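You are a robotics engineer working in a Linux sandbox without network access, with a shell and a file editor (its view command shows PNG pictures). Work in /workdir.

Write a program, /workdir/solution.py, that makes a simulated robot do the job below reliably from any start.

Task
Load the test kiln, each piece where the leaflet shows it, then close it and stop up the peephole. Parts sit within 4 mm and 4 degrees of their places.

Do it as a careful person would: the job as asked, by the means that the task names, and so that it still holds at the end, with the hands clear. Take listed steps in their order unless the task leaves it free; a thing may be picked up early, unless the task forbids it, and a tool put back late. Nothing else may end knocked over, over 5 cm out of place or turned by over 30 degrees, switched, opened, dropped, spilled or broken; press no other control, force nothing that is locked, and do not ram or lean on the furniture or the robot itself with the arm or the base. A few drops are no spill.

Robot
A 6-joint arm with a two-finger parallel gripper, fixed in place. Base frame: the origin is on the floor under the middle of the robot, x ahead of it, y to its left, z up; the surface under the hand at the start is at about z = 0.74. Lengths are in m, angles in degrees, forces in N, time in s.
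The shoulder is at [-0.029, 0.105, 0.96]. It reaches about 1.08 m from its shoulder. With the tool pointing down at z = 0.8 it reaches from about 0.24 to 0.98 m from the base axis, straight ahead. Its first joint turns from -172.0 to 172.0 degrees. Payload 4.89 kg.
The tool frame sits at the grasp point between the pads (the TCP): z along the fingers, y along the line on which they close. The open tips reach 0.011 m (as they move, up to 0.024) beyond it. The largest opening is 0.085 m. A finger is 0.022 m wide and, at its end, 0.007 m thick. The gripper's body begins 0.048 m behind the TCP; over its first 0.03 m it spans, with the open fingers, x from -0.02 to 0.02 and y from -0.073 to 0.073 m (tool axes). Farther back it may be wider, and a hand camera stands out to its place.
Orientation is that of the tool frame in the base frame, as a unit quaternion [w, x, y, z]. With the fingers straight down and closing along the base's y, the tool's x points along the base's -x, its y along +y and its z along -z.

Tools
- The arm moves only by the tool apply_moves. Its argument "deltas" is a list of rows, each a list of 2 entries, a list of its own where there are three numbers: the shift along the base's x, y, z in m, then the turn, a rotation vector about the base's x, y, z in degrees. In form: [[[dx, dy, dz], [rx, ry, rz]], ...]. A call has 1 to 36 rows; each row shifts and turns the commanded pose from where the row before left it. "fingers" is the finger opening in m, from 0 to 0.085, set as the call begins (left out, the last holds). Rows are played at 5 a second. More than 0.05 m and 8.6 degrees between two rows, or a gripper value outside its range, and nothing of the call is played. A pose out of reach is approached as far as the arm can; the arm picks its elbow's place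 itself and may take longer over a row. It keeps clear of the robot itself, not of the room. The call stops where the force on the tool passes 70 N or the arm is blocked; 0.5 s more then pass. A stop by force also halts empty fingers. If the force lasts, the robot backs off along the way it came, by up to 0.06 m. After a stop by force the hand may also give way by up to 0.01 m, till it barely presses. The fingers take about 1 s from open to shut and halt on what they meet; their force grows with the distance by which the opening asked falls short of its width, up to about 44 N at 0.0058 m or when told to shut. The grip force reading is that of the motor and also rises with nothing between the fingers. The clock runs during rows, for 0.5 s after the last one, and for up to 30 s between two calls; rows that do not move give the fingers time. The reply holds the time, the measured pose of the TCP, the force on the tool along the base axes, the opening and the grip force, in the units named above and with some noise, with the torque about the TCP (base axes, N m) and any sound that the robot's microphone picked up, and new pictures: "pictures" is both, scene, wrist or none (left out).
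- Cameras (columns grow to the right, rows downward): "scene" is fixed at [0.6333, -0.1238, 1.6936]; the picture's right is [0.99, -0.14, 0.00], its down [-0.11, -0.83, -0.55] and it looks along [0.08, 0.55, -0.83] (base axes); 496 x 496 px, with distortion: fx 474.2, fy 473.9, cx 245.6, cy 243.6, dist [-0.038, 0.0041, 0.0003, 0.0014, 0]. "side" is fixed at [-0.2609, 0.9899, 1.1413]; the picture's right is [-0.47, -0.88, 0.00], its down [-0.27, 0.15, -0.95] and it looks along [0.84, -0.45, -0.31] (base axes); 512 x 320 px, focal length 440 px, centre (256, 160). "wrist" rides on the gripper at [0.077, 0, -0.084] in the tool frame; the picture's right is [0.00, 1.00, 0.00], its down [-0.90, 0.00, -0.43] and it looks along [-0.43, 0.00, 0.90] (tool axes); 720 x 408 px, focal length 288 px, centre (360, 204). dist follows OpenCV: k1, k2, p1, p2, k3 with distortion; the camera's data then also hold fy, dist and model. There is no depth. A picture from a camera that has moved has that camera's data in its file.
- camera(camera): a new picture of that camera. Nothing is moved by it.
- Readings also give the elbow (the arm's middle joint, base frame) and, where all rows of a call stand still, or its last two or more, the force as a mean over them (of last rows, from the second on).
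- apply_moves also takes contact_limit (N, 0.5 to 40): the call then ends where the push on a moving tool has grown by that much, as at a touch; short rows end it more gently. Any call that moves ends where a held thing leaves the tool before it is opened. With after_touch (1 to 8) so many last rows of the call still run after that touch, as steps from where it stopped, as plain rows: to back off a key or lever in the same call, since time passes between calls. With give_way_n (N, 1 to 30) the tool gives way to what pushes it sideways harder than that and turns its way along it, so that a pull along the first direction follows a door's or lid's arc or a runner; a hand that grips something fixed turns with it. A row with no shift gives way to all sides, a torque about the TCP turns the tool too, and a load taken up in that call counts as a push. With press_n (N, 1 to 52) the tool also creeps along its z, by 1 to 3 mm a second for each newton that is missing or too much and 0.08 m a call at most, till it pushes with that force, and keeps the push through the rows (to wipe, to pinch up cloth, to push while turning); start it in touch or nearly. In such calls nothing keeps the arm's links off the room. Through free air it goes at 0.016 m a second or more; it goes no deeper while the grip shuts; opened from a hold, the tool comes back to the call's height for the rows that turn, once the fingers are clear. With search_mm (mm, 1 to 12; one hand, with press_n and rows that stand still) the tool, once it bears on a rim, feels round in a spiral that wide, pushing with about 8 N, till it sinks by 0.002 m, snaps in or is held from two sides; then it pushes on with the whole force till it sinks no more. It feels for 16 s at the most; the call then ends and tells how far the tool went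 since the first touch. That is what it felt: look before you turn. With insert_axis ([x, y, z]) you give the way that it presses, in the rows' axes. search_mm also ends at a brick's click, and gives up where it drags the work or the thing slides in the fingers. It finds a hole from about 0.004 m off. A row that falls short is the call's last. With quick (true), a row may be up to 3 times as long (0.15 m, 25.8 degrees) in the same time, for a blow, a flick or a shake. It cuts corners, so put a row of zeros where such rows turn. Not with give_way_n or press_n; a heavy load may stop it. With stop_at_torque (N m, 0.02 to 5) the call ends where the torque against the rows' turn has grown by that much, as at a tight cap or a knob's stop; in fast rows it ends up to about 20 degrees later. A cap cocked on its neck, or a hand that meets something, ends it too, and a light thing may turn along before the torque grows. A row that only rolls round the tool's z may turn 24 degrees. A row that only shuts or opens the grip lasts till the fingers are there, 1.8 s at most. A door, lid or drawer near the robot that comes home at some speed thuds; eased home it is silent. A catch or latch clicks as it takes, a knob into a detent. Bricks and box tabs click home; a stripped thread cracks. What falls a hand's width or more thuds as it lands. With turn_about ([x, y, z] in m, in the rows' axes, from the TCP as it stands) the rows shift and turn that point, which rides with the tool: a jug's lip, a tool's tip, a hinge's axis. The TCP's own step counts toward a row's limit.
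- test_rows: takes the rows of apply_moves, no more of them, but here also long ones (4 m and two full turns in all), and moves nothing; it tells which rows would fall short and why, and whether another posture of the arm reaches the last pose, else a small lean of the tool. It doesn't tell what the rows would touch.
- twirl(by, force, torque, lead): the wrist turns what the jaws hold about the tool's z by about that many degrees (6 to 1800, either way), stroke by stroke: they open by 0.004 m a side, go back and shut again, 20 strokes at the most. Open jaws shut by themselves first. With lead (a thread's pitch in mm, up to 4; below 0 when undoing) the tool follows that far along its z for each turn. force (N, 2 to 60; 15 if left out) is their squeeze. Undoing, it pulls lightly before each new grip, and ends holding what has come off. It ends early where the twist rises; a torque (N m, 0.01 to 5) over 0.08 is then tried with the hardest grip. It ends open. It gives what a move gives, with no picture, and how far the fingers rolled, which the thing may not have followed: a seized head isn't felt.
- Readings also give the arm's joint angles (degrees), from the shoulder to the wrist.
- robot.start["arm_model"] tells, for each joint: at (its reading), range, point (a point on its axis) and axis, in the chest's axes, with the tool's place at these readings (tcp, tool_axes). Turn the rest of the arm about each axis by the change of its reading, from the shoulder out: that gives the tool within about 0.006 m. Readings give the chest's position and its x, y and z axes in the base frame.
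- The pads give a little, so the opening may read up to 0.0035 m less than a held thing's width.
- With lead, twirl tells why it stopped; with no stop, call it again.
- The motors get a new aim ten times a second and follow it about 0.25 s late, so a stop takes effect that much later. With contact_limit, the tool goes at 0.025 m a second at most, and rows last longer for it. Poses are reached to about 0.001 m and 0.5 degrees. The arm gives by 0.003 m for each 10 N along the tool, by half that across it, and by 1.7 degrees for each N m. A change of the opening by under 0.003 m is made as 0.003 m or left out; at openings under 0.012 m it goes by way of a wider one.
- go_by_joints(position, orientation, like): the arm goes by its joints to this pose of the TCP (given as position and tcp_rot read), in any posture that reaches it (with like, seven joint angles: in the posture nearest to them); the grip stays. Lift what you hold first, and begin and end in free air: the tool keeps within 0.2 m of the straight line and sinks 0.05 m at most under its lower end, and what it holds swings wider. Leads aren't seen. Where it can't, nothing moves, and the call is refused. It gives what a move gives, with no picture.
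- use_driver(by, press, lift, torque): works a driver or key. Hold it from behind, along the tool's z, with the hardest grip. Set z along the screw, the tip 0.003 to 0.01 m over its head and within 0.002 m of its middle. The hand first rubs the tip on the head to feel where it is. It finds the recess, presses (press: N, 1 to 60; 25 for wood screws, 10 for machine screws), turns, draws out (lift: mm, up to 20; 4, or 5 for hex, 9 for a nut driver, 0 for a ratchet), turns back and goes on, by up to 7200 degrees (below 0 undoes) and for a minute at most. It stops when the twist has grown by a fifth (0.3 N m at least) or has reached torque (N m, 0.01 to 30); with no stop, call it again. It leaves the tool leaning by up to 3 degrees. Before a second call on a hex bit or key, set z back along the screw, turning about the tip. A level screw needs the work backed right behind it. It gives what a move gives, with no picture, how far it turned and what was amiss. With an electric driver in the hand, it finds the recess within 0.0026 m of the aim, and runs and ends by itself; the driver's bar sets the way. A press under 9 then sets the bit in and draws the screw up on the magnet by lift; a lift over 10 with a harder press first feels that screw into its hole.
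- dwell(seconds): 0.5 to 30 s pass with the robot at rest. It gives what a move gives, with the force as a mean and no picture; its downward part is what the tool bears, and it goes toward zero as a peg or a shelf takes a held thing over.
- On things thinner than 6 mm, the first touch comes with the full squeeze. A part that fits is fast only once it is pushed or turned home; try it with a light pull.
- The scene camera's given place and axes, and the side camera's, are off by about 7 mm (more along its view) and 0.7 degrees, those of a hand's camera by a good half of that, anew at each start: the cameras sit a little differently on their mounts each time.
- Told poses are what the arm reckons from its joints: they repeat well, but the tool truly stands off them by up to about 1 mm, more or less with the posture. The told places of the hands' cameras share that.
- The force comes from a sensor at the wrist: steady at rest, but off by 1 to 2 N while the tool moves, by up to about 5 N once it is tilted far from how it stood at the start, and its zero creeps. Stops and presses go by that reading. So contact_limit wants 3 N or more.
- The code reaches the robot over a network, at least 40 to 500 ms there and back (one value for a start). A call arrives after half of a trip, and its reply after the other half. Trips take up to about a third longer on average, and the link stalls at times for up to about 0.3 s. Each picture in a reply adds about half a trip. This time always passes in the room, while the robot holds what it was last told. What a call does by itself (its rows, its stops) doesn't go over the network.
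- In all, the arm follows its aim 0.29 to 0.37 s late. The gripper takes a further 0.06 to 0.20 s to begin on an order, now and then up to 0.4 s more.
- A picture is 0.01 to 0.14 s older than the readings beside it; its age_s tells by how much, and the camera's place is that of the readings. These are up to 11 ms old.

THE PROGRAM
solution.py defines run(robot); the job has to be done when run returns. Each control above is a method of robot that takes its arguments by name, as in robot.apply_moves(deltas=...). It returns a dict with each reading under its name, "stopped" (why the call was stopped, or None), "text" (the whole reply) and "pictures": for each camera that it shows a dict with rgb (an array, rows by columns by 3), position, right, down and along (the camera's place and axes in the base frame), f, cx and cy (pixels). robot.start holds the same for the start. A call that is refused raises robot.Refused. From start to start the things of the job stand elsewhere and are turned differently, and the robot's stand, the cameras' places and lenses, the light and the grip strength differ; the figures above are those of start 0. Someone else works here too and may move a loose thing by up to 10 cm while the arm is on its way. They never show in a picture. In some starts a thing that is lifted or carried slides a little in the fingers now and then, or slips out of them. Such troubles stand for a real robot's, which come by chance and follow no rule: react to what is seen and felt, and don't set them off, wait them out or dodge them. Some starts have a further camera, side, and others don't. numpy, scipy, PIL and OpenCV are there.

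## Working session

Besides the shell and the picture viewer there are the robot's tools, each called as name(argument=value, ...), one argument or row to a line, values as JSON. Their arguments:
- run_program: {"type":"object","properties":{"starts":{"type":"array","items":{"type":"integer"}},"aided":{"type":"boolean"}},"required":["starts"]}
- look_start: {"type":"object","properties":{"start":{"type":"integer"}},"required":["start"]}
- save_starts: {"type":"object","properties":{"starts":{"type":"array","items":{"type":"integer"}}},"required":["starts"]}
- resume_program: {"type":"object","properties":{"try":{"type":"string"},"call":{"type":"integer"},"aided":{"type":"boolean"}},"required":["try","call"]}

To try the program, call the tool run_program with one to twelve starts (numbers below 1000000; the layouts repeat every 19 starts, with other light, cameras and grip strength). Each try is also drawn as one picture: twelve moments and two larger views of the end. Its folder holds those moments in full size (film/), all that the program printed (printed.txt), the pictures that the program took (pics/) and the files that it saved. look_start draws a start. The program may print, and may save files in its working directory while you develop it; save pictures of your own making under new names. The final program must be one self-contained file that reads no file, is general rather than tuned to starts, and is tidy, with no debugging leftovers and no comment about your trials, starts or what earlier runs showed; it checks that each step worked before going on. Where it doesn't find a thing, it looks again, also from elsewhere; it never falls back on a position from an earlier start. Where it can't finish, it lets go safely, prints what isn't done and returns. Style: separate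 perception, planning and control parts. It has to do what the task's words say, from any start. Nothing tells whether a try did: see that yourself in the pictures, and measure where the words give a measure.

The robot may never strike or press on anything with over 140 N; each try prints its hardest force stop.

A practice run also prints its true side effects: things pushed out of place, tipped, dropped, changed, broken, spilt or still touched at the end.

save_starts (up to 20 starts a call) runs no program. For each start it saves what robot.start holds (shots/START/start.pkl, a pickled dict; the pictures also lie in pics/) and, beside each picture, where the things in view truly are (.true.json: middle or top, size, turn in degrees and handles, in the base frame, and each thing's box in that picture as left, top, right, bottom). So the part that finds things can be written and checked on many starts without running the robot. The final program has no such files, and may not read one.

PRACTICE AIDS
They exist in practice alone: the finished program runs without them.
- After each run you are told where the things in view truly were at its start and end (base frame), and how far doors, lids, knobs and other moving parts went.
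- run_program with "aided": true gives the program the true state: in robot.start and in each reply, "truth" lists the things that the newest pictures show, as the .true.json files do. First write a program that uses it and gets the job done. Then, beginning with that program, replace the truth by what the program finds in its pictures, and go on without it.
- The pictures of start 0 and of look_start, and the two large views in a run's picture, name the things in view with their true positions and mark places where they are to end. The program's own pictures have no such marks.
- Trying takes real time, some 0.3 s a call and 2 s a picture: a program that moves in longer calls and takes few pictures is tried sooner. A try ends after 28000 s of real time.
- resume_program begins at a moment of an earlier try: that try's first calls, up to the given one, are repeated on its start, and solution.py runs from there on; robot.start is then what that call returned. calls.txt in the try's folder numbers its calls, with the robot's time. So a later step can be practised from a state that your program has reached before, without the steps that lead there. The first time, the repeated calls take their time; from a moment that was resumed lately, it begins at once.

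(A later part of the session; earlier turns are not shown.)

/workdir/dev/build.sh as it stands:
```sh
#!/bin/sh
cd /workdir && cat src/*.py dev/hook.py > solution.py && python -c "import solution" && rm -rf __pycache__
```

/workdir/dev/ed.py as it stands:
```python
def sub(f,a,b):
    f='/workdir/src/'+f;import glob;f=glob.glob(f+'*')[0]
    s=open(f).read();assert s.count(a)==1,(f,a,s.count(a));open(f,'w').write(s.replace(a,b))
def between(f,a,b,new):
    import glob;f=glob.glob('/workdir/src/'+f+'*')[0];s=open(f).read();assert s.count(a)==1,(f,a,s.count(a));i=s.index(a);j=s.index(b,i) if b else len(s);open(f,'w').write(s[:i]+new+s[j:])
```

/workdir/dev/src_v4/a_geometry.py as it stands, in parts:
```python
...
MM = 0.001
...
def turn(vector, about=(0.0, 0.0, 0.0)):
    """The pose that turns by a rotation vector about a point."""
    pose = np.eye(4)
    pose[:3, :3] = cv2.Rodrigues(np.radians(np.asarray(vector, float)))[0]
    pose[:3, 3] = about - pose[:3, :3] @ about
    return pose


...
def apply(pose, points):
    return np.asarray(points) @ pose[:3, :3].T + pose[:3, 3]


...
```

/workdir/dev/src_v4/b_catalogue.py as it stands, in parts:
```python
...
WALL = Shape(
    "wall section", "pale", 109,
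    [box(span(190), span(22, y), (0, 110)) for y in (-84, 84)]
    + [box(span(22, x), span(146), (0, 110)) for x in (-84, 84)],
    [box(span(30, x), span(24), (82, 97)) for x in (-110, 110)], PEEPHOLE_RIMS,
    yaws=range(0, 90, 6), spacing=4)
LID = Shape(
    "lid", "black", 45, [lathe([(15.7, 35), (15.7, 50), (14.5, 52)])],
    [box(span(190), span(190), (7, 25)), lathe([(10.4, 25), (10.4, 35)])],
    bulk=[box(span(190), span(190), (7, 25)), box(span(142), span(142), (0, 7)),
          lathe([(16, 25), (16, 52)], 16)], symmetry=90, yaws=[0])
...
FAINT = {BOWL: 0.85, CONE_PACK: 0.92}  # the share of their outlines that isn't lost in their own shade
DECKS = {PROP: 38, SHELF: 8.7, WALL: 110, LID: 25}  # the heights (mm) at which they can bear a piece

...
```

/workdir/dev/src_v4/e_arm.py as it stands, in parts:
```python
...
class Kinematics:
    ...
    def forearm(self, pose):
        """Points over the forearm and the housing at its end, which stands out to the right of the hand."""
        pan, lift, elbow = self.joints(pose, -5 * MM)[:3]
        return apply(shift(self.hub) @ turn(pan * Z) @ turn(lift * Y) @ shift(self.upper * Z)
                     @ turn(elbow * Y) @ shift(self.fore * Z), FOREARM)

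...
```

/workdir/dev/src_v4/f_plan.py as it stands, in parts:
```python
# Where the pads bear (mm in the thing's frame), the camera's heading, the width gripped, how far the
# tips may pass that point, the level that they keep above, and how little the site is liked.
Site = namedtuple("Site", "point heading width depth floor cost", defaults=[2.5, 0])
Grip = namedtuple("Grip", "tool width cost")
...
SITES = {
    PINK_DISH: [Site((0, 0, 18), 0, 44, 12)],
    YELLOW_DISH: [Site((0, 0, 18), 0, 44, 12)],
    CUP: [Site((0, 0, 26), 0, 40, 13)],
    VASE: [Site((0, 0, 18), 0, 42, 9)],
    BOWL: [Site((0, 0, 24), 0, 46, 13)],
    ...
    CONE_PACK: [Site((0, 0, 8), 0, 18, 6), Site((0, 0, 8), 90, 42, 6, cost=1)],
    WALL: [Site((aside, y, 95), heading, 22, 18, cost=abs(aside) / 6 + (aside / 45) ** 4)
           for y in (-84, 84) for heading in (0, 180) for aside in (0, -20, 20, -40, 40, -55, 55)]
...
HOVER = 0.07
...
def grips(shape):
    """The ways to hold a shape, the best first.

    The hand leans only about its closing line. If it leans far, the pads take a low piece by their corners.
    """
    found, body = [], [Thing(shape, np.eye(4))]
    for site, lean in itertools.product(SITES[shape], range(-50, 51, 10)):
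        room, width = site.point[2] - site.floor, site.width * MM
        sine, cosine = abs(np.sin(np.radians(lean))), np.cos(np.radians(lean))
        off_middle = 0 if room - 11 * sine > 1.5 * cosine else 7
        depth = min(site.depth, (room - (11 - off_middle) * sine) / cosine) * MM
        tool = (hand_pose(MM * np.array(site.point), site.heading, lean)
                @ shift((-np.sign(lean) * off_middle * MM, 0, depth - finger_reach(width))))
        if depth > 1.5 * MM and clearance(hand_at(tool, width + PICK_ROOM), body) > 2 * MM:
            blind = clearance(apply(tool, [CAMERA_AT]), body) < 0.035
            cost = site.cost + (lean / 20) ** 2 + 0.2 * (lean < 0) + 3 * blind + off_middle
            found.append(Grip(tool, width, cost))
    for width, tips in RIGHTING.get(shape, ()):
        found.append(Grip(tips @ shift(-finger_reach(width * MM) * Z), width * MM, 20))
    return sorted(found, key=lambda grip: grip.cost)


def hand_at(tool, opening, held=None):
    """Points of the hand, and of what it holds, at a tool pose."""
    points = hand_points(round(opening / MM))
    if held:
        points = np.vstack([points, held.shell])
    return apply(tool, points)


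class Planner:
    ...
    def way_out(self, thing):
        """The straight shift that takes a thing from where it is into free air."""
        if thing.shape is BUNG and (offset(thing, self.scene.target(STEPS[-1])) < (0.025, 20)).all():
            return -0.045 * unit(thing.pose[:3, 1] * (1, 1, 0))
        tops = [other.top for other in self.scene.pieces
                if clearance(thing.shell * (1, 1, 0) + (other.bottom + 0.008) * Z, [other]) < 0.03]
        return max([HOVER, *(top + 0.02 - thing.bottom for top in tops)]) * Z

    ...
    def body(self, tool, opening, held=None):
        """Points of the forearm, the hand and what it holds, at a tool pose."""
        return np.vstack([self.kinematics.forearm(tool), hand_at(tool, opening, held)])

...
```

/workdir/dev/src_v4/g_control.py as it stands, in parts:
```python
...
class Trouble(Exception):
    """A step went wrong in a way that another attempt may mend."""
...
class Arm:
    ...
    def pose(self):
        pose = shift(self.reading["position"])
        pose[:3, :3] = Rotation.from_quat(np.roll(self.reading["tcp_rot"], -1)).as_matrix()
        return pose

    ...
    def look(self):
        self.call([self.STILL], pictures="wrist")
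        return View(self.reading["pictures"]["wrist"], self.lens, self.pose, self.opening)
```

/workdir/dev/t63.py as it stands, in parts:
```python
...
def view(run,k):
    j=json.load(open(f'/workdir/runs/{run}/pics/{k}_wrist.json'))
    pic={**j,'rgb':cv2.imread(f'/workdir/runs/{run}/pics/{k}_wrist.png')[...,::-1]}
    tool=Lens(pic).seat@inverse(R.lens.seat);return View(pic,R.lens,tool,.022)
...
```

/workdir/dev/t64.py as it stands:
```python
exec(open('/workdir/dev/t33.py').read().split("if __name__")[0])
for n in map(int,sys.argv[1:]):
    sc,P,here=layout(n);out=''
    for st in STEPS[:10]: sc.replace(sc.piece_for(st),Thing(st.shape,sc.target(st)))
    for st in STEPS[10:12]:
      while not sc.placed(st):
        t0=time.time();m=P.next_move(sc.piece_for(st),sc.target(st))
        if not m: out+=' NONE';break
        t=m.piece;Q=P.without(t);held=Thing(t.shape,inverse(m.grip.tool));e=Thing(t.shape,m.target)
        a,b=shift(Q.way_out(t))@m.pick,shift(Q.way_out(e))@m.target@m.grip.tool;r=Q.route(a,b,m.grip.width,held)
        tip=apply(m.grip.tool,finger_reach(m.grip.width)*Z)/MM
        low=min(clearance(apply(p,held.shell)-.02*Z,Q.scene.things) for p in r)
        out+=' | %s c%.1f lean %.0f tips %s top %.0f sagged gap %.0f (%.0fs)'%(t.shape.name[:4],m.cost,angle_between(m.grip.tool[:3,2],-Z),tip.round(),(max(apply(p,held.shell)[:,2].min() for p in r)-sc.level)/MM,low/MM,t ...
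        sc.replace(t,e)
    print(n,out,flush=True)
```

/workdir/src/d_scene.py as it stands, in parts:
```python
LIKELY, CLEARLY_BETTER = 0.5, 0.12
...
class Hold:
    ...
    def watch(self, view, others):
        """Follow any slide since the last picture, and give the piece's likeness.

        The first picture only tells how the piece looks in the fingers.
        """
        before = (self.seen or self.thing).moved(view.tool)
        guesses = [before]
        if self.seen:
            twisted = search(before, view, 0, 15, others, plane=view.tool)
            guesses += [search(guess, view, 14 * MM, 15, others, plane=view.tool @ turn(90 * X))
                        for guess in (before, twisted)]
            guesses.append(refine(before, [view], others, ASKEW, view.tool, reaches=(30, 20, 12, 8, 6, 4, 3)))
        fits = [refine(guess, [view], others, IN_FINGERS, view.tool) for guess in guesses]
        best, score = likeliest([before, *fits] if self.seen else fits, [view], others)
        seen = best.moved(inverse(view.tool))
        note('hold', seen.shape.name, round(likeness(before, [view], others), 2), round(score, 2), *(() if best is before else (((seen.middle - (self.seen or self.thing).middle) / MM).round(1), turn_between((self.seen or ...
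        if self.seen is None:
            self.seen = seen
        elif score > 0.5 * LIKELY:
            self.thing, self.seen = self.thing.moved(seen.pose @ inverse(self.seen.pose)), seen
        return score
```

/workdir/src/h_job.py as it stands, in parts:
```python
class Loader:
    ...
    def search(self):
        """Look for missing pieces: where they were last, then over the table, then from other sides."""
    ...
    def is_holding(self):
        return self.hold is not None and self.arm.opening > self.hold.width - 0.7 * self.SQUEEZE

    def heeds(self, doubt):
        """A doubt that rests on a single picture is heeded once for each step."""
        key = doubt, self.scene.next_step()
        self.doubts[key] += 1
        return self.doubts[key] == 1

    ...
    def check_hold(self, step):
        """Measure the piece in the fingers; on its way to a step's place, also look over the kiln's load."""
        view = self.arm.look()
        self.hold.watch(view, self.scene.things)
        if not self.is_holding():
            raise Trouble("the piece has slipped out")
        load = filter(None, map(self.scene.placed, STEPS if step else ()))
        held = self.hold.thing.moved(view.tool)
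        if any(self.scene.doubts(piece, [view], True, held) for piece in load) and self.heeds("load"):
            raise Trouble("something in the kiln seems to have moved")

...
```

```bash
cd /workdir && export OMP_NUM_THREADS=1 OPENBLAS_NUM_THREADS=1 && sed -n 1,14p src/f_plan.py | cut -c1-120; python - <<'E'
exec(open('/workdir/dev/ed.py').read())
sub('b','''DECKS = {''','''DROOP = {WALL: 0.025, LID: 0.012}  # how much lower they may hang once they have slid in the fingers
DECKS = {''')
sub('f','''# tips may pass that point, the level that they keep above, and how little the site is liked.
Site = namedtuple("Site", "point heading width depth floor cost", defaults=[2.5, 0])''',
'''# tips may pass that point, the level that they keep above, how little the site is liked, and how
# far the hand may lean there.
Site = namedtuple("Site", "point heading width depth floor cost lean", defaults=[2.5, 0, 50])''')
between('f','    WALL: [Site((aside, y, 95)','    LID: [',
'''    WALL: [Site((aside, y, 95), heading, 22, depth, cost=cost + abs(aside) / 6 + (aside / 45) ** 4, lean=lean)
           for y in (-84, 84) for heading in (0, 180) for aside in (0, -20, 20, -40, 40, -55, 55)
           for depth, cost, lean in ((28, 0, 20), (23, 0.7, 30), (18, 1.4, 50))]
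    + [Site((x, way * aside, z), heading, 22, depth, cost=cost, lean=lean)
       for x in (-84, 84) for heading in (90, -90) for way in (-1, 1)
       for aside, z, depth, cost, lean in ((30, 95, 28, 5, 20), (30, 95, 18, 6.4, 50), (45, 95, 28, 8, 20),
                                           (45, 95, 18, 9.4, 50), (36, 100, 12, 10.5, 50))],
''')
sub('f','''    for site, lean in itertools.product(SITES[shape], range(-50, 51, 10)):
''','''    for site, lean in ((site, lean) for site in SITES[shape] for lean in range(-site.lean, site.lean + 1, 10)):
''')
sub('f','''        return max([HOVER, *(top + 0.02 - thing.bottom for top in tops)]) * Z''',
'''        return max([HOVER, *(top + 0.02 + DROOP.get(thing.shape, 0) - thing.bottom for top in tops)]) * Z''')
sub('f','''        """Points of the forearm, the hand and what it holds, at a tool pose."""
        return np.vstack([self.kinematics.forearm(tool), hand_at(tool, opening, held)])''',
'''        """Points of the forearm, the hand and what it holds, also as that may droop, at a tool pose."""
        parts = [self.kinematics.forearm(tool), hand_at(tool, opening, held)]
        if held and held.shape in DROOP:
            parts.append(apply(tool, held.shell) - DROOP[held.shape] * Z)
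        return np.vstack(parts)''')
sub('d','''            guesses += [search(guess, view, 14 * MM, 15, others, plane=view.tool @ turn(90 * X))''',
'''            extent = max(14 * MM, before.shape.radius / 7)
            guesses += [search(guess, view, extent, 15, others, plane=view.tool @ turn(90 * X))''')
between('h','''        view = self.arm.look()
        self.hold.watch(view, self.scene.things)''','''        load = filter''',
'''        view = self.arm.look()
        score = self.hold.watch(view, self.scene.things)
        if not self.is_holding():
            raise Trouble("the piece has slipped out")
        if step and score < 0.9 * LIKELY and self.heeds("hold"):
            raise Trouble("the piece sits badly in the fingers")
''')
E
python dev/t64.py 0 1 2 3 4 5 6 7 8 9 > /tmp/a.txt 2>&1 & python dev/t64.py 10 11 12 13 14 15 16 17 18 > /tmp/b.txt 2>&1; wait; cat /tmp/a.txt /tmp/b.txt | head -30 | cut -c1-230
```

```text
# Where the pads bear (mm in the thing's frame), the camera's heading, the width gripped, how far the
# tips may pass that point, the level that they keep above, and how little the site is liked.
Site = namedtuple("Site", "point heading width depth floor cost", defaults=[2.5, 0])
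Grip = namedtuple("Grip", "tool width cost")
Move = namedtuple("Move", "grip pick target cost piece", defaults=[None])

SITES = {
    PINK_DISH: [Site((0, 0, 18), 0, 44, 12)],
    YELLOW_DISH: [Site((0, 0, 18), 0, 44, 12)],
    CUP: [Site((0, 0, 26), 0, 40, 13)],
    VASE: [Site((0, 0, 18), 0, 42, 9)],
    BOWL: [Site((0, 0, 24), 0, 46, 13)],
    PROP: [Site((aside, 0, 26), 0, 18, 10, cost=abs(aside) / 12) for aside in (0, -20, 20, -40, 40, -52, 52)],
    SHELF: [Site((0, aside, 6), 90, 52, 5, 1.8, abs(aside) / 8) for aside in (0, -20, 20, -40, 40)],
0  | wall c10.1 lean 40 tips [ 12. -84.  81.] top 185 sagged gap 25 (7s) | lid c0.8 lean 10 tips [ 1.  2. 31.] top 208 sagged gap 22 (2s)
1  | wall c2.2 lean 0 tips [ -0. -84.  67.] top 185 sagged gap 25 (2s) | lid c1.6 lean 20 tips [ 2.  4. 32.] top 208 sagged gap 18 (1s)
2  | wall c12.6 lean 20 tips [ 84. -39.  78.] top 185 sagged gap 25 (1s) | lid c1.6 lean 20 tips [ 1.  4. 32.] top 208 sagged gap 24 (2s)
3  | wall c13.1 lean 30 tips [11. 84. 75.] top 145 sagged gap 50 (12s) | wall c1.6 lean 0 tips [  0. -84.  67.] top 185 sagged gap 25 (3s) | lid c0.8 lean 10 tips [ 1.  2. 31.] top 208 sagged gap 25 (2s)
4  | wall c2.2 lean 0 tips [  0. -84.  67.] top 185 sagged gap 25 (3s) | lid c2.8 lean 30 tips [ 3.  5. 34.] top 208 sagged gap 25 (1s)
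5  | wall c3.3 lean 20 tips [  8. -84.  73.] top 185 sagged gap 23 (3s) | lid c0.6 lean 0 tips [ 0.  0. 31.] top 208 sagged gap 22 (2s)
6  | wall c2.2 lean 0 tips [  0. -84.  67.] top 185 sagged gap 25 (2s) | lid c0.8 lean 10 tips [ 1.  2. 31.] top 208 sagged gap 19 (2s)
7  | wall c2.2 lean 0 tips [ 0. 84. 67.] top 225 sagged gap 25 (4s) | lid c0.6 lean 0 tips [ 0.  0. 31.] top 208 sagged gap 21 (3s)
8  | wall c12.8 lean 20 tips [12. 84. 73.] top 145 sagged gap 50 (14s) | wall c1.9 lean 0 tips [ -0. -84.  67.] top 185 sagged gap 25 (3s) | lid c0.8 lean 10 tips [ 1.  2. 31.] top 208 sagged gap 22 (2s)
9  | wall c7.6 lean 30 tips [ 11. -84.  75.] top 185 sagged gap 25 (1s) | lid c0.8 lean 10 tips [ 1.  2. 31.] top 208 sagged gap 23 (2s)
10  | wall c2.3 lean 0 tips [ 0. 84. 67.] top 225 sagged gap 25 (4s) | lid c0.5 lean 0 tips [ 0.  0. 31.] top 208 sagged gap 22 (3s)
11  | wall c2.0 lean 0 tips [ 0. 84. 67.] top 185 sagged gap 23 (4s) | lid c0.6 lean 0 tips [ 0.  0. 31.] top 208 sagged gap 20 (3s)
12  | wall c2.1 lean 0 tips [  0. -84.  67.] top 185 sagged gap 25 (3s) | lid c0.6 lean 0 tips [ 0.  0. 31.] top 208 sagged gap 22 (3s)
13  | wall c2.1 lean 0 tips [  0. -84.  67.] top 185 sagged gap 25 (3s) | lid c0.8 lean 10 tips [ 1.  2. 31.] top 208 sagged gap 23 (2s)
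14  | wall c2.0 lean 0 tips [  0. -84.  67.] top 185 sagged gap 25 (3s) | lid c0.6 lean 0 tips [ 0.  0. 31.] top 208 sagged gap 23 (3s)
15  | wall c2.1 lean 0 tips [  0. -84.  67.] top 185 sagged gap 25 (3s) | lid c1.6 lean 20 tips [ 2.  4. 32.] top 208 sagged gap 17 (1s)
16  | wall c12.6 lean 20 tips [ 84. -39.  78.] top 185 sagged gap 25 (1s) | lid c1.5 lean 20 tips [ 2.  4. 32.] top 208 sagged gap 23 (1s)
17  | wall c1.9 lean 10 tips [  5. -84.  67.] top 185 sagged gap 25 (2s) | lid c0.8 lean 10 tips [ 1.  2. 31.] top 208 sagged gap 24 (2s)
18  | wall c2.1 lean 0 tips [ -0. -84.  67.] top 185 sagged gap 25 (3s) | lid c0.6 lean 0 tips [ 0.  0. 31.] top 208 sagged gap 22 (2s)
```

```bash
cd /workdir && sh dev/build.sh
```

```text
(no output)
```

run_program(
  starts=[266,267,268,269,271,273,274,275,276,282,283,284],
  aided=true,
)

```text
start 266: the program ran to its end; ended at 850 s after 315 calls; force stops 0; side effects: none; picture: runs/040_start266/film.png
truly, at the start (base frame, m): kiln prop middle [0.279, 0.694, 0.759], turned -51.0 degrees; kiln shelf middle [0.428, 0.6, 0.744], turned -33.0 degrees; kiln prop middle [0.294, 0.756, 0.759], turned -37.0 degrees; kiln shelf middle [0.559, 0.717, 0.744], turned -69.0 degrees; pink unfired dish middle [0.462, 0.508, 0.751], turned 83.0 degrees; yellow unfired dish middle [0.915, 0.125, 0.751], turned -119.0 degrees; blue unfired cup middle [0.666, 0.334, 0.759], turned 7.0 degrees; green unfired vase middle [0.6, 0.371, 0.761], turned -79.0 degrees; purple unfired bowl middle [0.796, 0.455, 0.754], turned 132.0 degrees; witness cone pack middle [0.755, 0.244, 0.758], turned 66.0 degrees; kiln wall section middle [0.459, 0.925, 0.795], turned 78.0 degrees; kiln lid middle [0.937, 0.351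, 0.766], turned 155.0 degrees; peephole bung middle [0.836, 0.231, 0.752], turned 45.0 degrees
truly, at the end (base frame, m): kiln prop middle [0.679, 0.595, 0.802], turned 135.0 degrees; kiln shelf middle [0.668, 0.534, 0.825], turned -45.0 degrees; kiln prop middle [0.607, 0.523, 0.802], turned 135.0 degrees; kiln shelf middle [0.618, 0.583, 0.825], turned -45.0 degrees; pink unfired dish middle [0.621, 0.581, 0.794], turned 105.0 degrees; yellow unfired dish middle [0.665, 0.537, 0.794], turned -146.0 degrees; blue unfired cup middle [0.641, 0.608, 0.849], turned -2.0 degrees; green unfired vase middle [0.691, 0.557, 0.851], turned -56.0 degrees; purple unfired bowl middle [0.595, 0.56, 0.844], turned 132.0 degrees; witness cone pack middle [0.645, 0.511, 0.848], turned 135.0 degrees; kiln wall section middle [0.643, 0.559, 0.83], turned -45.0 degrees; kiln lid middle [0.643, 0.559, 0.904], turned 136.0 degrees; peephole bung middle [0.601, 0.466, 0.848], turned -45.0 degrees; test kiln leaflet middle [0.83, 0.756, 0.873], turned -49.0 degrees
wall section: the piece sits badly in the fingers
The kiln is loaded and closed, and the peephole is stopped.

start 267: the program ran to its end; ended at 791 s after 307 calls; force stops 0; side effects: none; picture: runs/040_start267/film.png
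truly, at the start (base frame, m): kiln prop middle [0.284, 0.848, 0.759], turned -43.0 degrees; kiln shelf middle [0.344, 0.685, 0.744], turned -48.0 degrees; kiln prop middle [0.261, 0.782, 0.759], turned 143.0 degrees; kiln shelf middle [0.416, 0.621, 0.744], turned -46.0 degrees; pink unfired dish middle [0.544, 0.446, 0.751], turned -59.0 degrees; yellow unfired dish middle [0.767, 0.366, 0.751], turned 135.0 degrees; blue unfired cup middle [0.641, 0.36, 0.759], turned 73.0 degrees; green unfired vase middle [0.722, 0.453, 0.761], turned 24.0 degrees; purple unfired bowl middle [0.794, 0.491, 0.754], turned -21.0 degrees; witness cone pack middle [0.828, 0.245, 0.758], turned -54.0 degrees; kiln wall section middle [0.431, 0.883, 0.795], turned -42.0 degrees; kiln lid middle [0.963, 0.31, 0.766], turned 55.0 degrees; peephole bung middle [0.839, 0.568, 0.752], turned 53.0 degrees
truly, at the end (base frame, m): kiln prop middle [0.572, 0.559, 0.802], turned 135.0 degrees; kiln shelf middle [0.633, 0.569, 0.825], turned -44.0 degrees; kiln prop middle [0.644, 0.63, 0.802], turned -45.0 degrees; kiln shelf middle [0.583, 0.618, 0.825], turned -45.0 degrees; pink unfired dish middle [0.586, 0.616, 0.794], turned -62.0 degrees; yellow unfired dish middle [0.631, 0.571, 0.794], turned 135.0 degrees; blue unfired cup middle [0.607, 0.642, 0.849], turned 37.0 degrees; green unfired vase middle [0.657, 0.593, 0.851], turned 40.0 degrees; purple unfired bowl middle [0.56, 0.595, 0.844], turned 20.0 degrees; witness cone pack middle [0.61, 0.545, 0.848], turned -45.0 degrees; kiln wall section middle [0.609, 0.594, 0.83], turned -45.0 degrees; kiln lid middle [0.609, 0.594, 0.904], turned 45.0 degrees; peephole bung middle [0.566, 0.5, 0.848], turned -45.0 degrees
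The kiln is loaded and closed, and the peephole is stopped.

start 268: the program ran to its end; ended at 727 s after 276 calls; force stops 0; side effects: none; picture: runs/040_start268/film.png
truly, at the start (base frame, m): kiln prop middle [0.23, 0.721, 0.759], turned -30.0 degrees; kiln shelf middle [0.386, 0.714, 0.744], turned -32.0 degrees; kiln prop middle [0.312, 0.805, 0.759], turned 127.0 degrees; kiln shelf middle [0.444, 0.616, 0.744], turned -19.0 degrees; pink unfired dish middle [0.549, 0.44, 0.751], turned -22.0 degrees; yellow unfired dish middle [0.761, 0.4, 0.751], turned -86.0 degrees; blue unfired cup middle [0.614, 0.374, 0.759], turned -101.0 degrees; green unfired vase middle [0.783, 0.213, 0.761], turned -120.0 degrees; purple unfired bowl middle [0.842, 0.48, 0.754], turned -67.0 degrees; witness cone pack middle [0.946, 0.159, 0.758], turned 60.0 degrees; kiln wall section middle [0.521, 0.93, 0.795], turned -37.0 degrees; kiln lid middle [0.963, 0.356, 0.766], turned -48.0 degrees; peephole bung middle [0.849, 0.137, 0.752], turned 22.0 degrees
truly, at the end (base frame, m): kiln prop middle [0.608, 0.524, 0.802], turned 135.0 degrees; kiln shelf middle [0.669, 0.534, 0.825], turned -45.0 degrees; kiln prop middle [0.679, 0.595, 0.802], turned -45.0 degrees; kiln shelf middle [0.619, 0.584, 0.825], turned -45.0 degrees; pink unfired dish middle [0.622, 0.581, 0.794], turned -9.0 degrees; yellow unfired dish middle [0.666, 0.537, 0.794], turned -113.0 degrees; blue unfired cup middle [0.642, 0.607, 0.849], turned -169.0 degrees; green unfired vase middle [0.691, 0.558, 0.851], turned -86.0 degrees; purple unfired bowl middle [0.596, 0.56, 0.844], turned -81.0 degrees; witness cone pack middle [0.645, 0.51, 0.848], turned 135.0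 degrees; kiln wall section middle [0.644, 0.559, 0.83], turned -45.0 degrees; kiln lid middle [0.645, 0.558, 0.904], turned -45.0 degrees; peephole bung middle [0.601, 0.465, 0.848], turned -45.0 degrees; test kiln leaflet middle [0.893, 0.77, 0.873], turned -43.0 degrees
The kiln is loaded and closed, and the peephole is stopped.

start 269: the program ran to its end; ended at 853 s after 308 calls; force stops 0; side effects: none; picture: runs/040_start269/film.png
truly, at the start (base frame, m): kiln prop middle [0.247, 0.756, 0.759], turned 121.0 degrees; kiln shelf middle [0.365, 0.702, 0.744], turned -53.0 degrees; kiln prop middle [0.278, 0.861, 0.759], turned 125.0 degrees; kiln shelf middle [0.431, 0.617, 0.744], turned -17.0 degrees; pink unfired dish middle [0.521, 0.42, 0.751], turned 78.0 degrees; yellow unfired dish middle [0.591, 0.346, 0.751], turned -9.0 degrees; blue unfired cup middle [0.684, 0.305, 0.759], turned 160.0 degrees; green unfired vase middle [0.779, 0.499, 0.761], turned 84.0 degrees; purple unfired bowl middle [0.654, 0.413, 0.754], turned 135.0 degrees; witness cone pack middle [0.861, 0.142, 0.758], turned -23.0 degrees; kiln wall section middle [0.435, 0.973, 0.795], turned 90.0 degrees; kiln lid middle [0.901, 0.368, 0.766], turned -45.0 degrees; peephole bung middle [0.813, 0.267, 0.752], turned -142.0 degrees
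truly, at the end (base frame, m): kiln prop middle [0.644, 0.63, 0.802], turned -45.0 degrees; kiln shelf middle [0.632, 0.569, 0.825], turned -45.0 degrees; kiln prop middle [0.572, 0.559, 0.802], turned -45.0 degrees; kiln shelf middle [0.583, 0.619, 0.825], turned -44.0 degrees; pink unfired dish middle [0.586, 0.616, 0.794], turned 112.0 degrees; yellow unfired dish middle [0.63, 0.572, 0.794], turned -74.0 degrees; blue unfired cup middle [0.606, 0.642, 0.849], turned 153.0 degrees; green unfired vase middle [0.656, 0.593, 0.851], turned 99.0 degrees; purple unfired bowl middle [0.56, 0.596, 0.844], turned -129.0 degrees; kiln wall section middle [0.608, 0.595, 0.83], turned -45.0 degrees; kiln lid middle [0.607, 0.594, 0.904], turned -45.0 degrees; peephole bung middle [0.565, 0.501, 0.848], turned -45.0 degrees; test kiln leaflet middle [0.838, 0.813, 0.873], turned -50.0 degrees
yellow dish: the fingers did not shut on the piece
The kiln is loaded and closed, and the peephole is stopped.

start 271: the program ran to its end; ended at 946 s after 330 calls; force stops 0; side effects: none; picture: runs/040_start271/film.png
truly, at the start (base frame, m): kiln prop middle [0.243, 0.676, 0.759], turned 39.0 degrees; kiln shelf middle [0.308, 0.642, 0.744], turned -41.0 degrees; kiln prop middle [0.139, 0.771, 0.759], turned -77.0 degrees; kiln shelf middle [0.364, 0.571, 0.744], turned -48.0 degrees; pink unfired dish middle [0.912, 0.181, 0.751], turned -148.0 degrees; yellow unfired dish middle [0.737, 0.485, 0.751], turned 144.0 degrees; blue unfired cup middle [0.785, 0.098, 0.759], turned 142.0 degrees; green unfired vase middle [0.458, 0.461, 0.761], turned 72.0 degrees; purple unfired bowl middle [0.71, 0.262, 0.754], turned -26.0 degrees; witness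 cone pack middle [0.612, 0.334, 0.758], turned -113.0 degrees; kiln wall section middle [0.378, 0.923, 0.795], turned 72.0 degrees; kiln lid middle [0.846, 0.361, 0.766], turned -35.0 degrees; peephole bung middle [0.529, 0.368, 0.752], turned 43.0 degrees
truly, at the end (base frame, m): kiln prop middle [0.608, 0.595, 0.802], turned -45.0 degrees; kiln shelf middle [0.597, 0.533, 0.825], turned -45.0 degrees; kiln prop middle [0.537, 0.523, 0.802], turned 135.0 degrees; kiln shelf middle [0.547, 0.583, 0.825], turned -45.0 degrees; pink unfired dish middle [0.551, 0.58, 0.794], turned 173.0 degrees; yellow unfired dish middle [0.595, 0.536, 0.794], turned 136.0 degrees; blue unfired cup middle [0.572, 0.607, 0.849], turned 108.0 degrees; green unfired vase middle [0.621, 0.557, 0.851], turned 57.0 degrees; purple unfired bowl middle [0.524, 0.56, 0.844], turned -75.0 degrees; witness cone pack middle [0.574, 0.511, 0.848], turned -45.0 degrees; kiln wall section middle [0.573, 0.559, 0.83], turned -45.0 degrees; kiln lid middle [0.572, 0.559, 0.904], turned -45.0 degrees; peephole bung middle [0.53, 0.466, 0.848], turned -44.0 degrees; test kiln leaflet middle [0.737, 0.747, 0.873], turned -37.0 degrees
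pink dish: the fingers did not shut on the piece
wall section: the piece sits badly in the fingers
The kiln is loaded and closed, and the peephole is stopped.

start 273: the program ran to its end; ended at 906 s after 321 calls; force stops 0; side effects: none; picture: runs/040_start273/film.png
truly, at the start (base frame, m): kiln prop middle [0.119, 0.641, 0.759], turned -42.0 degrees; kiln shelf middle [0.2, 0.689, 0.744], turned 59.0 degrees; kiln prop middle [0.092, 0.822, 0.759], turned -13.0 degrees; kiln shelf middle [0.306, 0.614, 0.744], turned -57.0 degrees; pink unfired dish middle [0.5, 0.274, 0.751], turned -69.0 degrees; yellow unfired dish middle [0.372, 0.391, 0.751], turned 7.0 degrees; blue unfired cup middle [0.633, 0.17, 0.759], turned 170.0 degrees; green unfired vase middle [0.667, 0.539, 0.761], turned 152.0 degrees; purple unfired bowl middle [0.3, 0.464, 0.754], turned -114.0 degrees; witness cone pack middle [0.66, 0.094, 0.758], turned 13.0 degrees; kiln wall section middle [0.309, 0.904, 0.795], turned 145.0 degrees; kiln lid middle [0.733, 0.346, 0.766], turned -60.0 degrees; peephole bung middle [0.85, 0.209, 0.752], turned -83.0 degrees
truly, at the end (base frame, m): kiln prop middle [0.503, 0.559, 0.802], turned 135.0 degrees; kiln shelf middle [0.492, 0.498, 0.825], turned -45.0 degrees; kiln prop middle [0.431, 0.488, 0.802], turned 135.0 degrees; kiln shelf middle [0.441, 0.547, 0.825], turned -45.0 degrees; pink unfired dish middle [0.445, 0.545, 0.794], turned -15.0 degrees; yellow unfired dish middle [0.489, 0.501, 0.794], turned -67.0 degrees; blue unfired cup middle [0.464, 0.571, 0.849], turned 178.0 degrees; green unfired vase middle [0.515, 0.521, 0.851], turned 156.0 degrees; purple unfired bowl middle [0.418, 0.524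, 0.844], turned -87.0 degrees; witness cone pack middle [0.468, 0.474, 0.848], turned 135.0 degrees; kiln wall section middle [0.468, 0.523, 0.83], turned -45.0 degrees; kiln lid middle [0.467, 0.523, 0.904], turned -45.0 degrees; peephole bung middle [0.425, 0.43, 0.848], turned -45.0 degrees; test kiln leaflet middle [0.691, 0.743, 0.873], turned -39.0 degrees
bung: the fingers did not shut on the piece
The kiln is loaded and closed, and the peephole is stopped.

start 274: the program ran to its end; ended at 754 s after 297 calls; force stops 0; side effects: none; picture: runs/040_start274/film.png
truly, at the start (base frame, m): kiln prop middle [0.254, 0.719, 0.759], turned -20.0 degrees; kiln shelf middle [0.385, 0.689, 0.744], turned -41.0 degrees; kiln prop middle [0.299, 0.835, 0.759], turned -50.0 degrees; kiln shelf middle [0.442, 0.622, 0.744], turned -48.0 degrees; pink unfired dish middle [0.502, 0.465, 0.751], turned 115.0 degrees; yellow unfired dish middle [0.957, 0.128, 0.751], turned -14.0 degrees; blue unfired cup middle [0.726, 0.383, 0.759], turned -87.0 degrees; green unfired vase middle [0.747, 0.227, 0.761], turned 20.0 degrees; purple unfired bowl middle [0.853, 0.517, 0.754], turned -84.0 degrees; witness cone pack middle [0.836, 0.201, 0.758], turned 109.0 degrees; kiln wall section middle [0.466, 0.948, 0.795], turned -160.0 degrees; kiln lid middle [0.936, 0.349, 0.766], turned -54.0 degrees; peephole bung middle [0.694, 0.309, 0.752], turned -106.0 degrees
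truly, at the end (base frame, m): kiln prop middle [0.679, 0.595, 0.802], turned -45.0 degrees; kiln shelf middle [0.669, 0.534, 0.825], turned -45.0 degrees; kiln prop middle [0.608, 0.523, 0.802], turned 135.0 degrees; kiln shelf middle [0.618, 0.582, 0.825], turned -45.0 degrees; pink unfired dish middle [0.622, 0.581, 0.794], turned 105.0 degrees; yellow unfired dish middle [0.666, 0.536, 0.794], turned -15.0 degrees; blue unfired cup middle [0.642, 0.607, 0.849], turned -150.0 degrees; green unfired vase middle [0.691, 0.557, 0.851], turned 76.0 degrees; purple unfired bowl middle [0.595, 0.56, 0.844], turned -99.0 degrees; witness cone pack middle [0.645, 0.511, 0.848], turned 135.0 degrees; kiln wall section middle [0.645, 0.559, 0.83], turned -45.0 degrees; kiln lid middle [0.645, 0.559, 0.904], turned -45.0 degrees; peephole bung middle [0.601, 0.465, 0.848], turned -45.0 degrees; test kiln leaflet middle [0.882, 0.776, 0.873], turned -56.0 degrees
The kiln is loaded and closed, and the peephole is stopped.

start 275: the program ran to its end; ended at 975 s after 350 calls; force stops 0; side effects: none; picture: runs/040_start275/film.png
truly, at the start (base frame, m): kiln prop middle [0.424, 0.741, 0.759], turned -60.0 degrees; kiln shelf middle [0.335, 0.682, 0.744], turned 130.0 degrees; kiln prop middle [0.248, 0.754, 0.759], turned -67.0 degrees; kiln shelf middle [0.524, 0.448, 0.744], turned 35.0 degrees; pink unfired dish middle [0.607, 0.371, 0.751], turned 152.0 degrees; yellow unfired dish middle [0.714, 0.309, 0.751], turned 79.0 degrees; blue unfired cup middle [0.775, 0.165, 0.759], turned -88.0 degrees; green unfired vase middle [0.698, 0.428, 0.761], turned -43.0 degrees; purple unfired bowl middle [0.788, 0.624, 0.754], turned -122.0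 degrees; witness cone pack middle [0.763, 0.514, 0.758], turned -143.0 degrees; kiln wall section middle [0.492, 0.932, 0.795], turned 56.0 degrees; kiln lid middle [0.892, 0.378, 0.766], turned 150.0 degrees; peephole bung middle [0.732, 0.218, 0.752], turned 99.0 degrees
truly, at the end (base frame, m): kiln prop middle [0.644, 0.63, 0.802], turned 135.0 degrees; kiln shelf middle [0.633, 0.569, 0.825], turned 135.0 degrees; kiln prop middle [0.572, 0.56, 0.802], turned 135.0 degrees; kiln shelf middle [0.582, 0.618, 0.825], turned 135.0 degrees; pink unfired dish middle [0.586, 0.617, 0.794], turned -131.0 degrees; yellow unfired dish middle [0.63, 0.572, 0.794], turned 13.0 degrees; blue unfired cup middle [0.607, 0.642, 0.849], turned -61.0 degrees; green unfired vase middle [0.656, 0.593, 0.851], turned -17.0 degrees; purple unfired bowl middle [0.56, 0.596, 0.844], turned -179.0 degrees; kiln wall section middle [0.609, 0.594, 0.83], turned -45.0 degrees; kiln lid middle [0.609, 0.595, 0.904], turned 135.0 degrees; peephole bung middle [0.565, 0.501, 0.848], turned -45.0 degrees; test kiln leaflet middle [0.849, 0.8, 0.873], turned -42.0 degrees
wall section: the piece sits badly in the fingers
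bung: the fingers did not shut on the piece
The kiln is loaded and closed, and the peephole is stopped.

start 276: the program ran to its end; ended at 791 s after 292 calls; force stops 0; side effects: none; picture: runs/040_start276/film.png
truly, at the start (base frame, m): kiln prop middle [0.112, 0.723, 0.759], turned 120.0 degrees; kiln shelf middle [0.253, 0.609, 0.744], turned -28.0 degrees; kiln prop middle [0.181, 0.763, 0.759], turned -39.0 degrees; kiln shelf middle [0.342, 0.55, 0.744], turned 118.0 degrees; pink unfired dish middle [0.476, 0.362, 0.751], turned -5.0 degrees; yellow unfired dish middle [0.701, 0.173, 0.751], turned -59.0 degrees; blue unfired cup middle [0.726, 0.46, 0.759], turned -80.0 degrees; green unfired vase middle [0.426, 0.434, 0.761], turned 103.0 degrees; purple unfired bowl middle [0.566, 0.281, 0.754], turned 98.0 degrees; witness cone pack middle [0.64, 0.233, 0.758], turned 65.0 degrees; kiln wall section middle [0.316, 0.865, 0.795], turned 156.0 degrees; kiln lid middle [0.825, 0.331, 0.766], turned 127.0 degrees; peephole bung middle [0.761, 0.076, 0.752], turned 145.0 degrees
truly, at the end (base frame, m): kiln prop middle [0.501, 0.489, 0.802], turned -45.0 degrees; kiln shelf middle [0.562, 0.499, 0.825], turned -45.0 degrees; kiln prop middle [0.573, 0.559, 0.802], turned -45.0 degrees; kiln shelf middle [0.513, 0.549, 0.825], turned 135.0 degrees; pink unfired dish middle [0.515, 0.545, 0.794], turned -30.0 degrees; yellow unfired dish middle [0.56, 0.502, 0.794], turned -82.0 degrees; blue unfired cup middle [0.536, 0.571, 0.849], turned -131.0 degrees; green unfired vase middle [0.586, 0.522, 0.851], turned 94.0 degrees; purple unfired bowl middle [0.489, 0.525, 0.844], turned -176.0 degrees; witness cone pack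 middle [0.539, 0.476, 0.848], turned 135.0 degrees; kiln wall section middle [0.538, 0.524, 0.83], turned -45.0 degrees; kiln lid middle [0.538, 0.523, 0.904], turned 135.0 degrees; peephole bung middle [0.494, 0.43, 0.848], turned -45.0 degrees; test kiln leaflet middle [0.723, 0.717, 0.873], turned -45.0 degrees
shelf: a move was stopped in row 6: the held thing left the tool
The kiln is loaded and closed, and the peephole is stopped.

start 282: the program ran to its end; ended at 778 s after 311 calls; force stops 0; side effects: none; picture: runs/040_start282/film.png
truly, at the start (base frame, m): kiln prop middle [0.393, 0.773, 0.759], turned -43.0 degrees; kiln shelf middle [0.451, 0.6, 0.744], turned -39.0 degrees; kiln prop middle [0.348, 0.681, 0.759], turned -30.0 degrees; kiln shelf middle [0.648, 0.657, 0.744], turned 102.0 degrees; pink unfired dish middle [0.769, 0.316, 0.751], turned -94.0 degrees; yellow unfired dish middle [0.597, 0.372, 0.751], turned 80.0 degrees; blue unfired cup middle [0.887, 0.101, 0.759], turned 90.0 degrees; green unfired vase middle [0.711, 0.239, 0.761], turned 180.0 degrees; purple unfired bowl middle [0.501, 0.544, 0.754], turned 147.0 degrees; witness cone pack middle [1.028, 0.134, 0.758], turned -121.0 degrees; kiln wall section middle [0.553, 0.874, 0.795], turned -32.0 degrees; kiln lid middle [0.982, 0.293, 0.766], turned 135.0 degrees; peephole bung middle [0.913, 0.163, 0.752], turned 64.0 degrees
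truly, at the end (base frame, m): kiln prop middle [0.678, 0.453, 0.802], turned 135.0 degrees; kiln shelf middle [0.738, 0.463, 0.825], turned -45.0 degrees; kiln prop middle [0.75, 0.524, 0.802], turned -45.0 degrees; kiln shelf middle [0.689, 0.512, 0.825], turned 135.0 degrees; pink unfired dish middle [0.692, 0.51, 0.794], turned -62.0 degrees; yellow unfired dish middle [0.736, 0.466, 0.794], turned 3.0 degrees; blue unfired cup middle [0.712, 0.537, 0.849], turned 11.0 degrees; green unfired vase middle [0.762, 0.487, 0.851], turned 179.0 degrees; purple unfired bowl middle [0.666, 0.49, 0.844], turned 103.0 degrees; witness cone pack middle [0.715, 0.44, 0.848], turned -45.0 degrees; kiln wall section middle [0.715, 0.488, 0.83], turned -45.0 degrees; kiln lid middle [0.714, 0.488, 0.904], turned 136.0 degrees; peephole bung middle [0.672, 0.394, 0.848], turned -45.0 degrees; test kiln leaflet middle [0.925, 0.664, 0.873], turned -49.0 degrees
shelf: the fingers did not shut on the piece
The kiln is loaded and closed, and the peephole is stopped.

start 283: the program ran to its end; ended at 769 s after 304 calls; force stops 0; side effects: none; picture: runs/040_start283/film.png
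truly, at the start (base frame, m): kiln prop middle [0.208, 0.658, 0.759], turned 133.0 degrees; kiln shelf middle [0.481, 0.633, 0.744], turned -51.0 degrees; kiln prop middle [0.326, 0.686, 0.759], turned 151.0 degrees; kiln shelf middle [0.442, 0.474, 0.744], turned -159.0 degrees; pink unfired dish middle [0.834, 0.1, 0.751], turned -165.0 degrees; yellow unfired dish middle [0.711, 0.325, 0.751], turned -112.0 degrees; blue unfired cup middle [0.728, 0.241, 0.759], turned 131.0 degrees; green unfired vase middle [0.533, 0.383, 0.761], turned -38.0 degrees; purple unfired bowl middle [0.845, 0.373, 0.754], turned -109.0 degrees; witness cone pack middle [0.799, 0.172, 0.758], turned -35.0 degrees; kiln wall section middle [0.461, 0.87, 0.795], turned 27.0 degrees; kiln lid middle [0.962, 0.262, 0.766], turned 147.0 degrees; peephole bung middle [0.873, 0.034, 0.752], turned -153.0 degrees
truly, at the end (base frame, m): kiln prop middle [0.607, 0.453, 0.802], turned -45.0 degrees; kiln shelf middle [0.669, 0.463, 0.825], turned -45.0 degrees; kiln prop middle [0.679, 0.524, 0.802], turned 135.0 degrees; kiln shelf middle [0.619, 0.513, 0.825], turned 135.0 degrees; pink unfired dish middle [0.622, 0.51, 0.794], turned -86.0 degrees; yellow unfired dish middle [0.666, 0.466, 0.794], turned -88.0 degrees; blue unfired cup middle [0.642, 0.536, 0.849], turned 115.0 degrees; green unfired vase middle [0.691, 0.487, 0.851], turned -43.0 degrees; purple unfired bowl middle [0.596, 0.489, 0.844], turned -92.0 degrees; kiln wall section middle [0.644, 0.489, 0.83], turned -45.0 degrees; kiln lid middle [0.643, 0.489, 0.904], turned 135.0 degrees; peephole bung middle [0.6, 0.396, 0.848], turned -45.0 degrees; test kiln leaflet middle [0.882, 0.702, 0.873], turned -58.0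 degrees
wall section: the piece sits badly in the fingers
The kiln is loaded and closed, and the peephole is stopped.

start 284: the program ran to its end; ended at 770 s after 297 calls; force stops 0; side effects: none; picture: runs/040_start284/film.png
truly, at the start (base frame, m): kiln prop middle [0.201, 0.832, 0.759], turned -37.0 degrees; kiln shelf middle [0.314, 0.653, 0.744], turned -46.0 degrees; kiln prop middle [0.207, 0.727, 0.759], turned -41.0 degrees; kiln shelf middle [0.361, 0.54, 0.744], turned 47.0 degrees; pink unfired dish middle [0.637, 0.294, 0.751], turned -112.0 degrees; yellow unfired dish middle [0.674, 0.463, 0.751], turned -128.0 degrees; blue unfired cup middle [0.795, 0.178, 0.759], turned 146.0 degrees; green unfired vase middle [0.467, 0.443, 0.761], turned -38.0 degrees; purple unfired bowl middle [0.553, 0.357, 0.754], turned -61.0 degrees; witness cone pack middle [0.748, 0.462, 0.758], turned 45.0 degrees; kiln wall section middle [0.41, 0.827, 0.795], turned -53.0 degrees; kiln lid middle [0.85, 0.356, 0.766], turned -44.0 degrees; peephole bung middle [0.913, 0.192, 0.752], turned 41.0 degrees
truly, at the end (base frame, m): kiln prop middle [0.537, 0.523, 0.802], turned 135.0 degrees; kiln shelf middle [0.598, 0.534, 0.825], turned -45.0 degrees; kiln prop middle [0.608, 0.595, 0.802], turned 135.0 degrees; kiln shelf middle [0.548, 0.584, 0.825], turned -45.0 degrees; pink unfired dish middle [0.551, 0.58, 0.794], turned -69.0 degrees; yellow unfired dish middle [0.595, 0.537, 0.794], turned -122.0 degrees; blue unfired cup middle [0.571, 0.607, 0.849], turned 77.0 degrees; green unfired vase middle [0.622, 0.558, 0.851], turned -54.0 degrees; purple unfired bowl middle [0.526, 0.56, 0.844], turned -28.0 degrees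; witness cone pack middle [0.574, 0.51, 0.848], turned 135.0 degrees; kiln wall section middle [0.573, 0.559, 0.83], turned -45.0 degrees; kiln lid middle [0.574, 0.559, 0.904], turned -45.0 degrees; peephole bung middle [0.53, 0.466, 0.848], turned -45.0 degrees; test kiln leaflet middle [0.763, 0.843, 0.873], turned -41.0 degrees
bung: the fingers did not shut on the piece
The kiln is loaded and closed, and the peephole is stopped.
```

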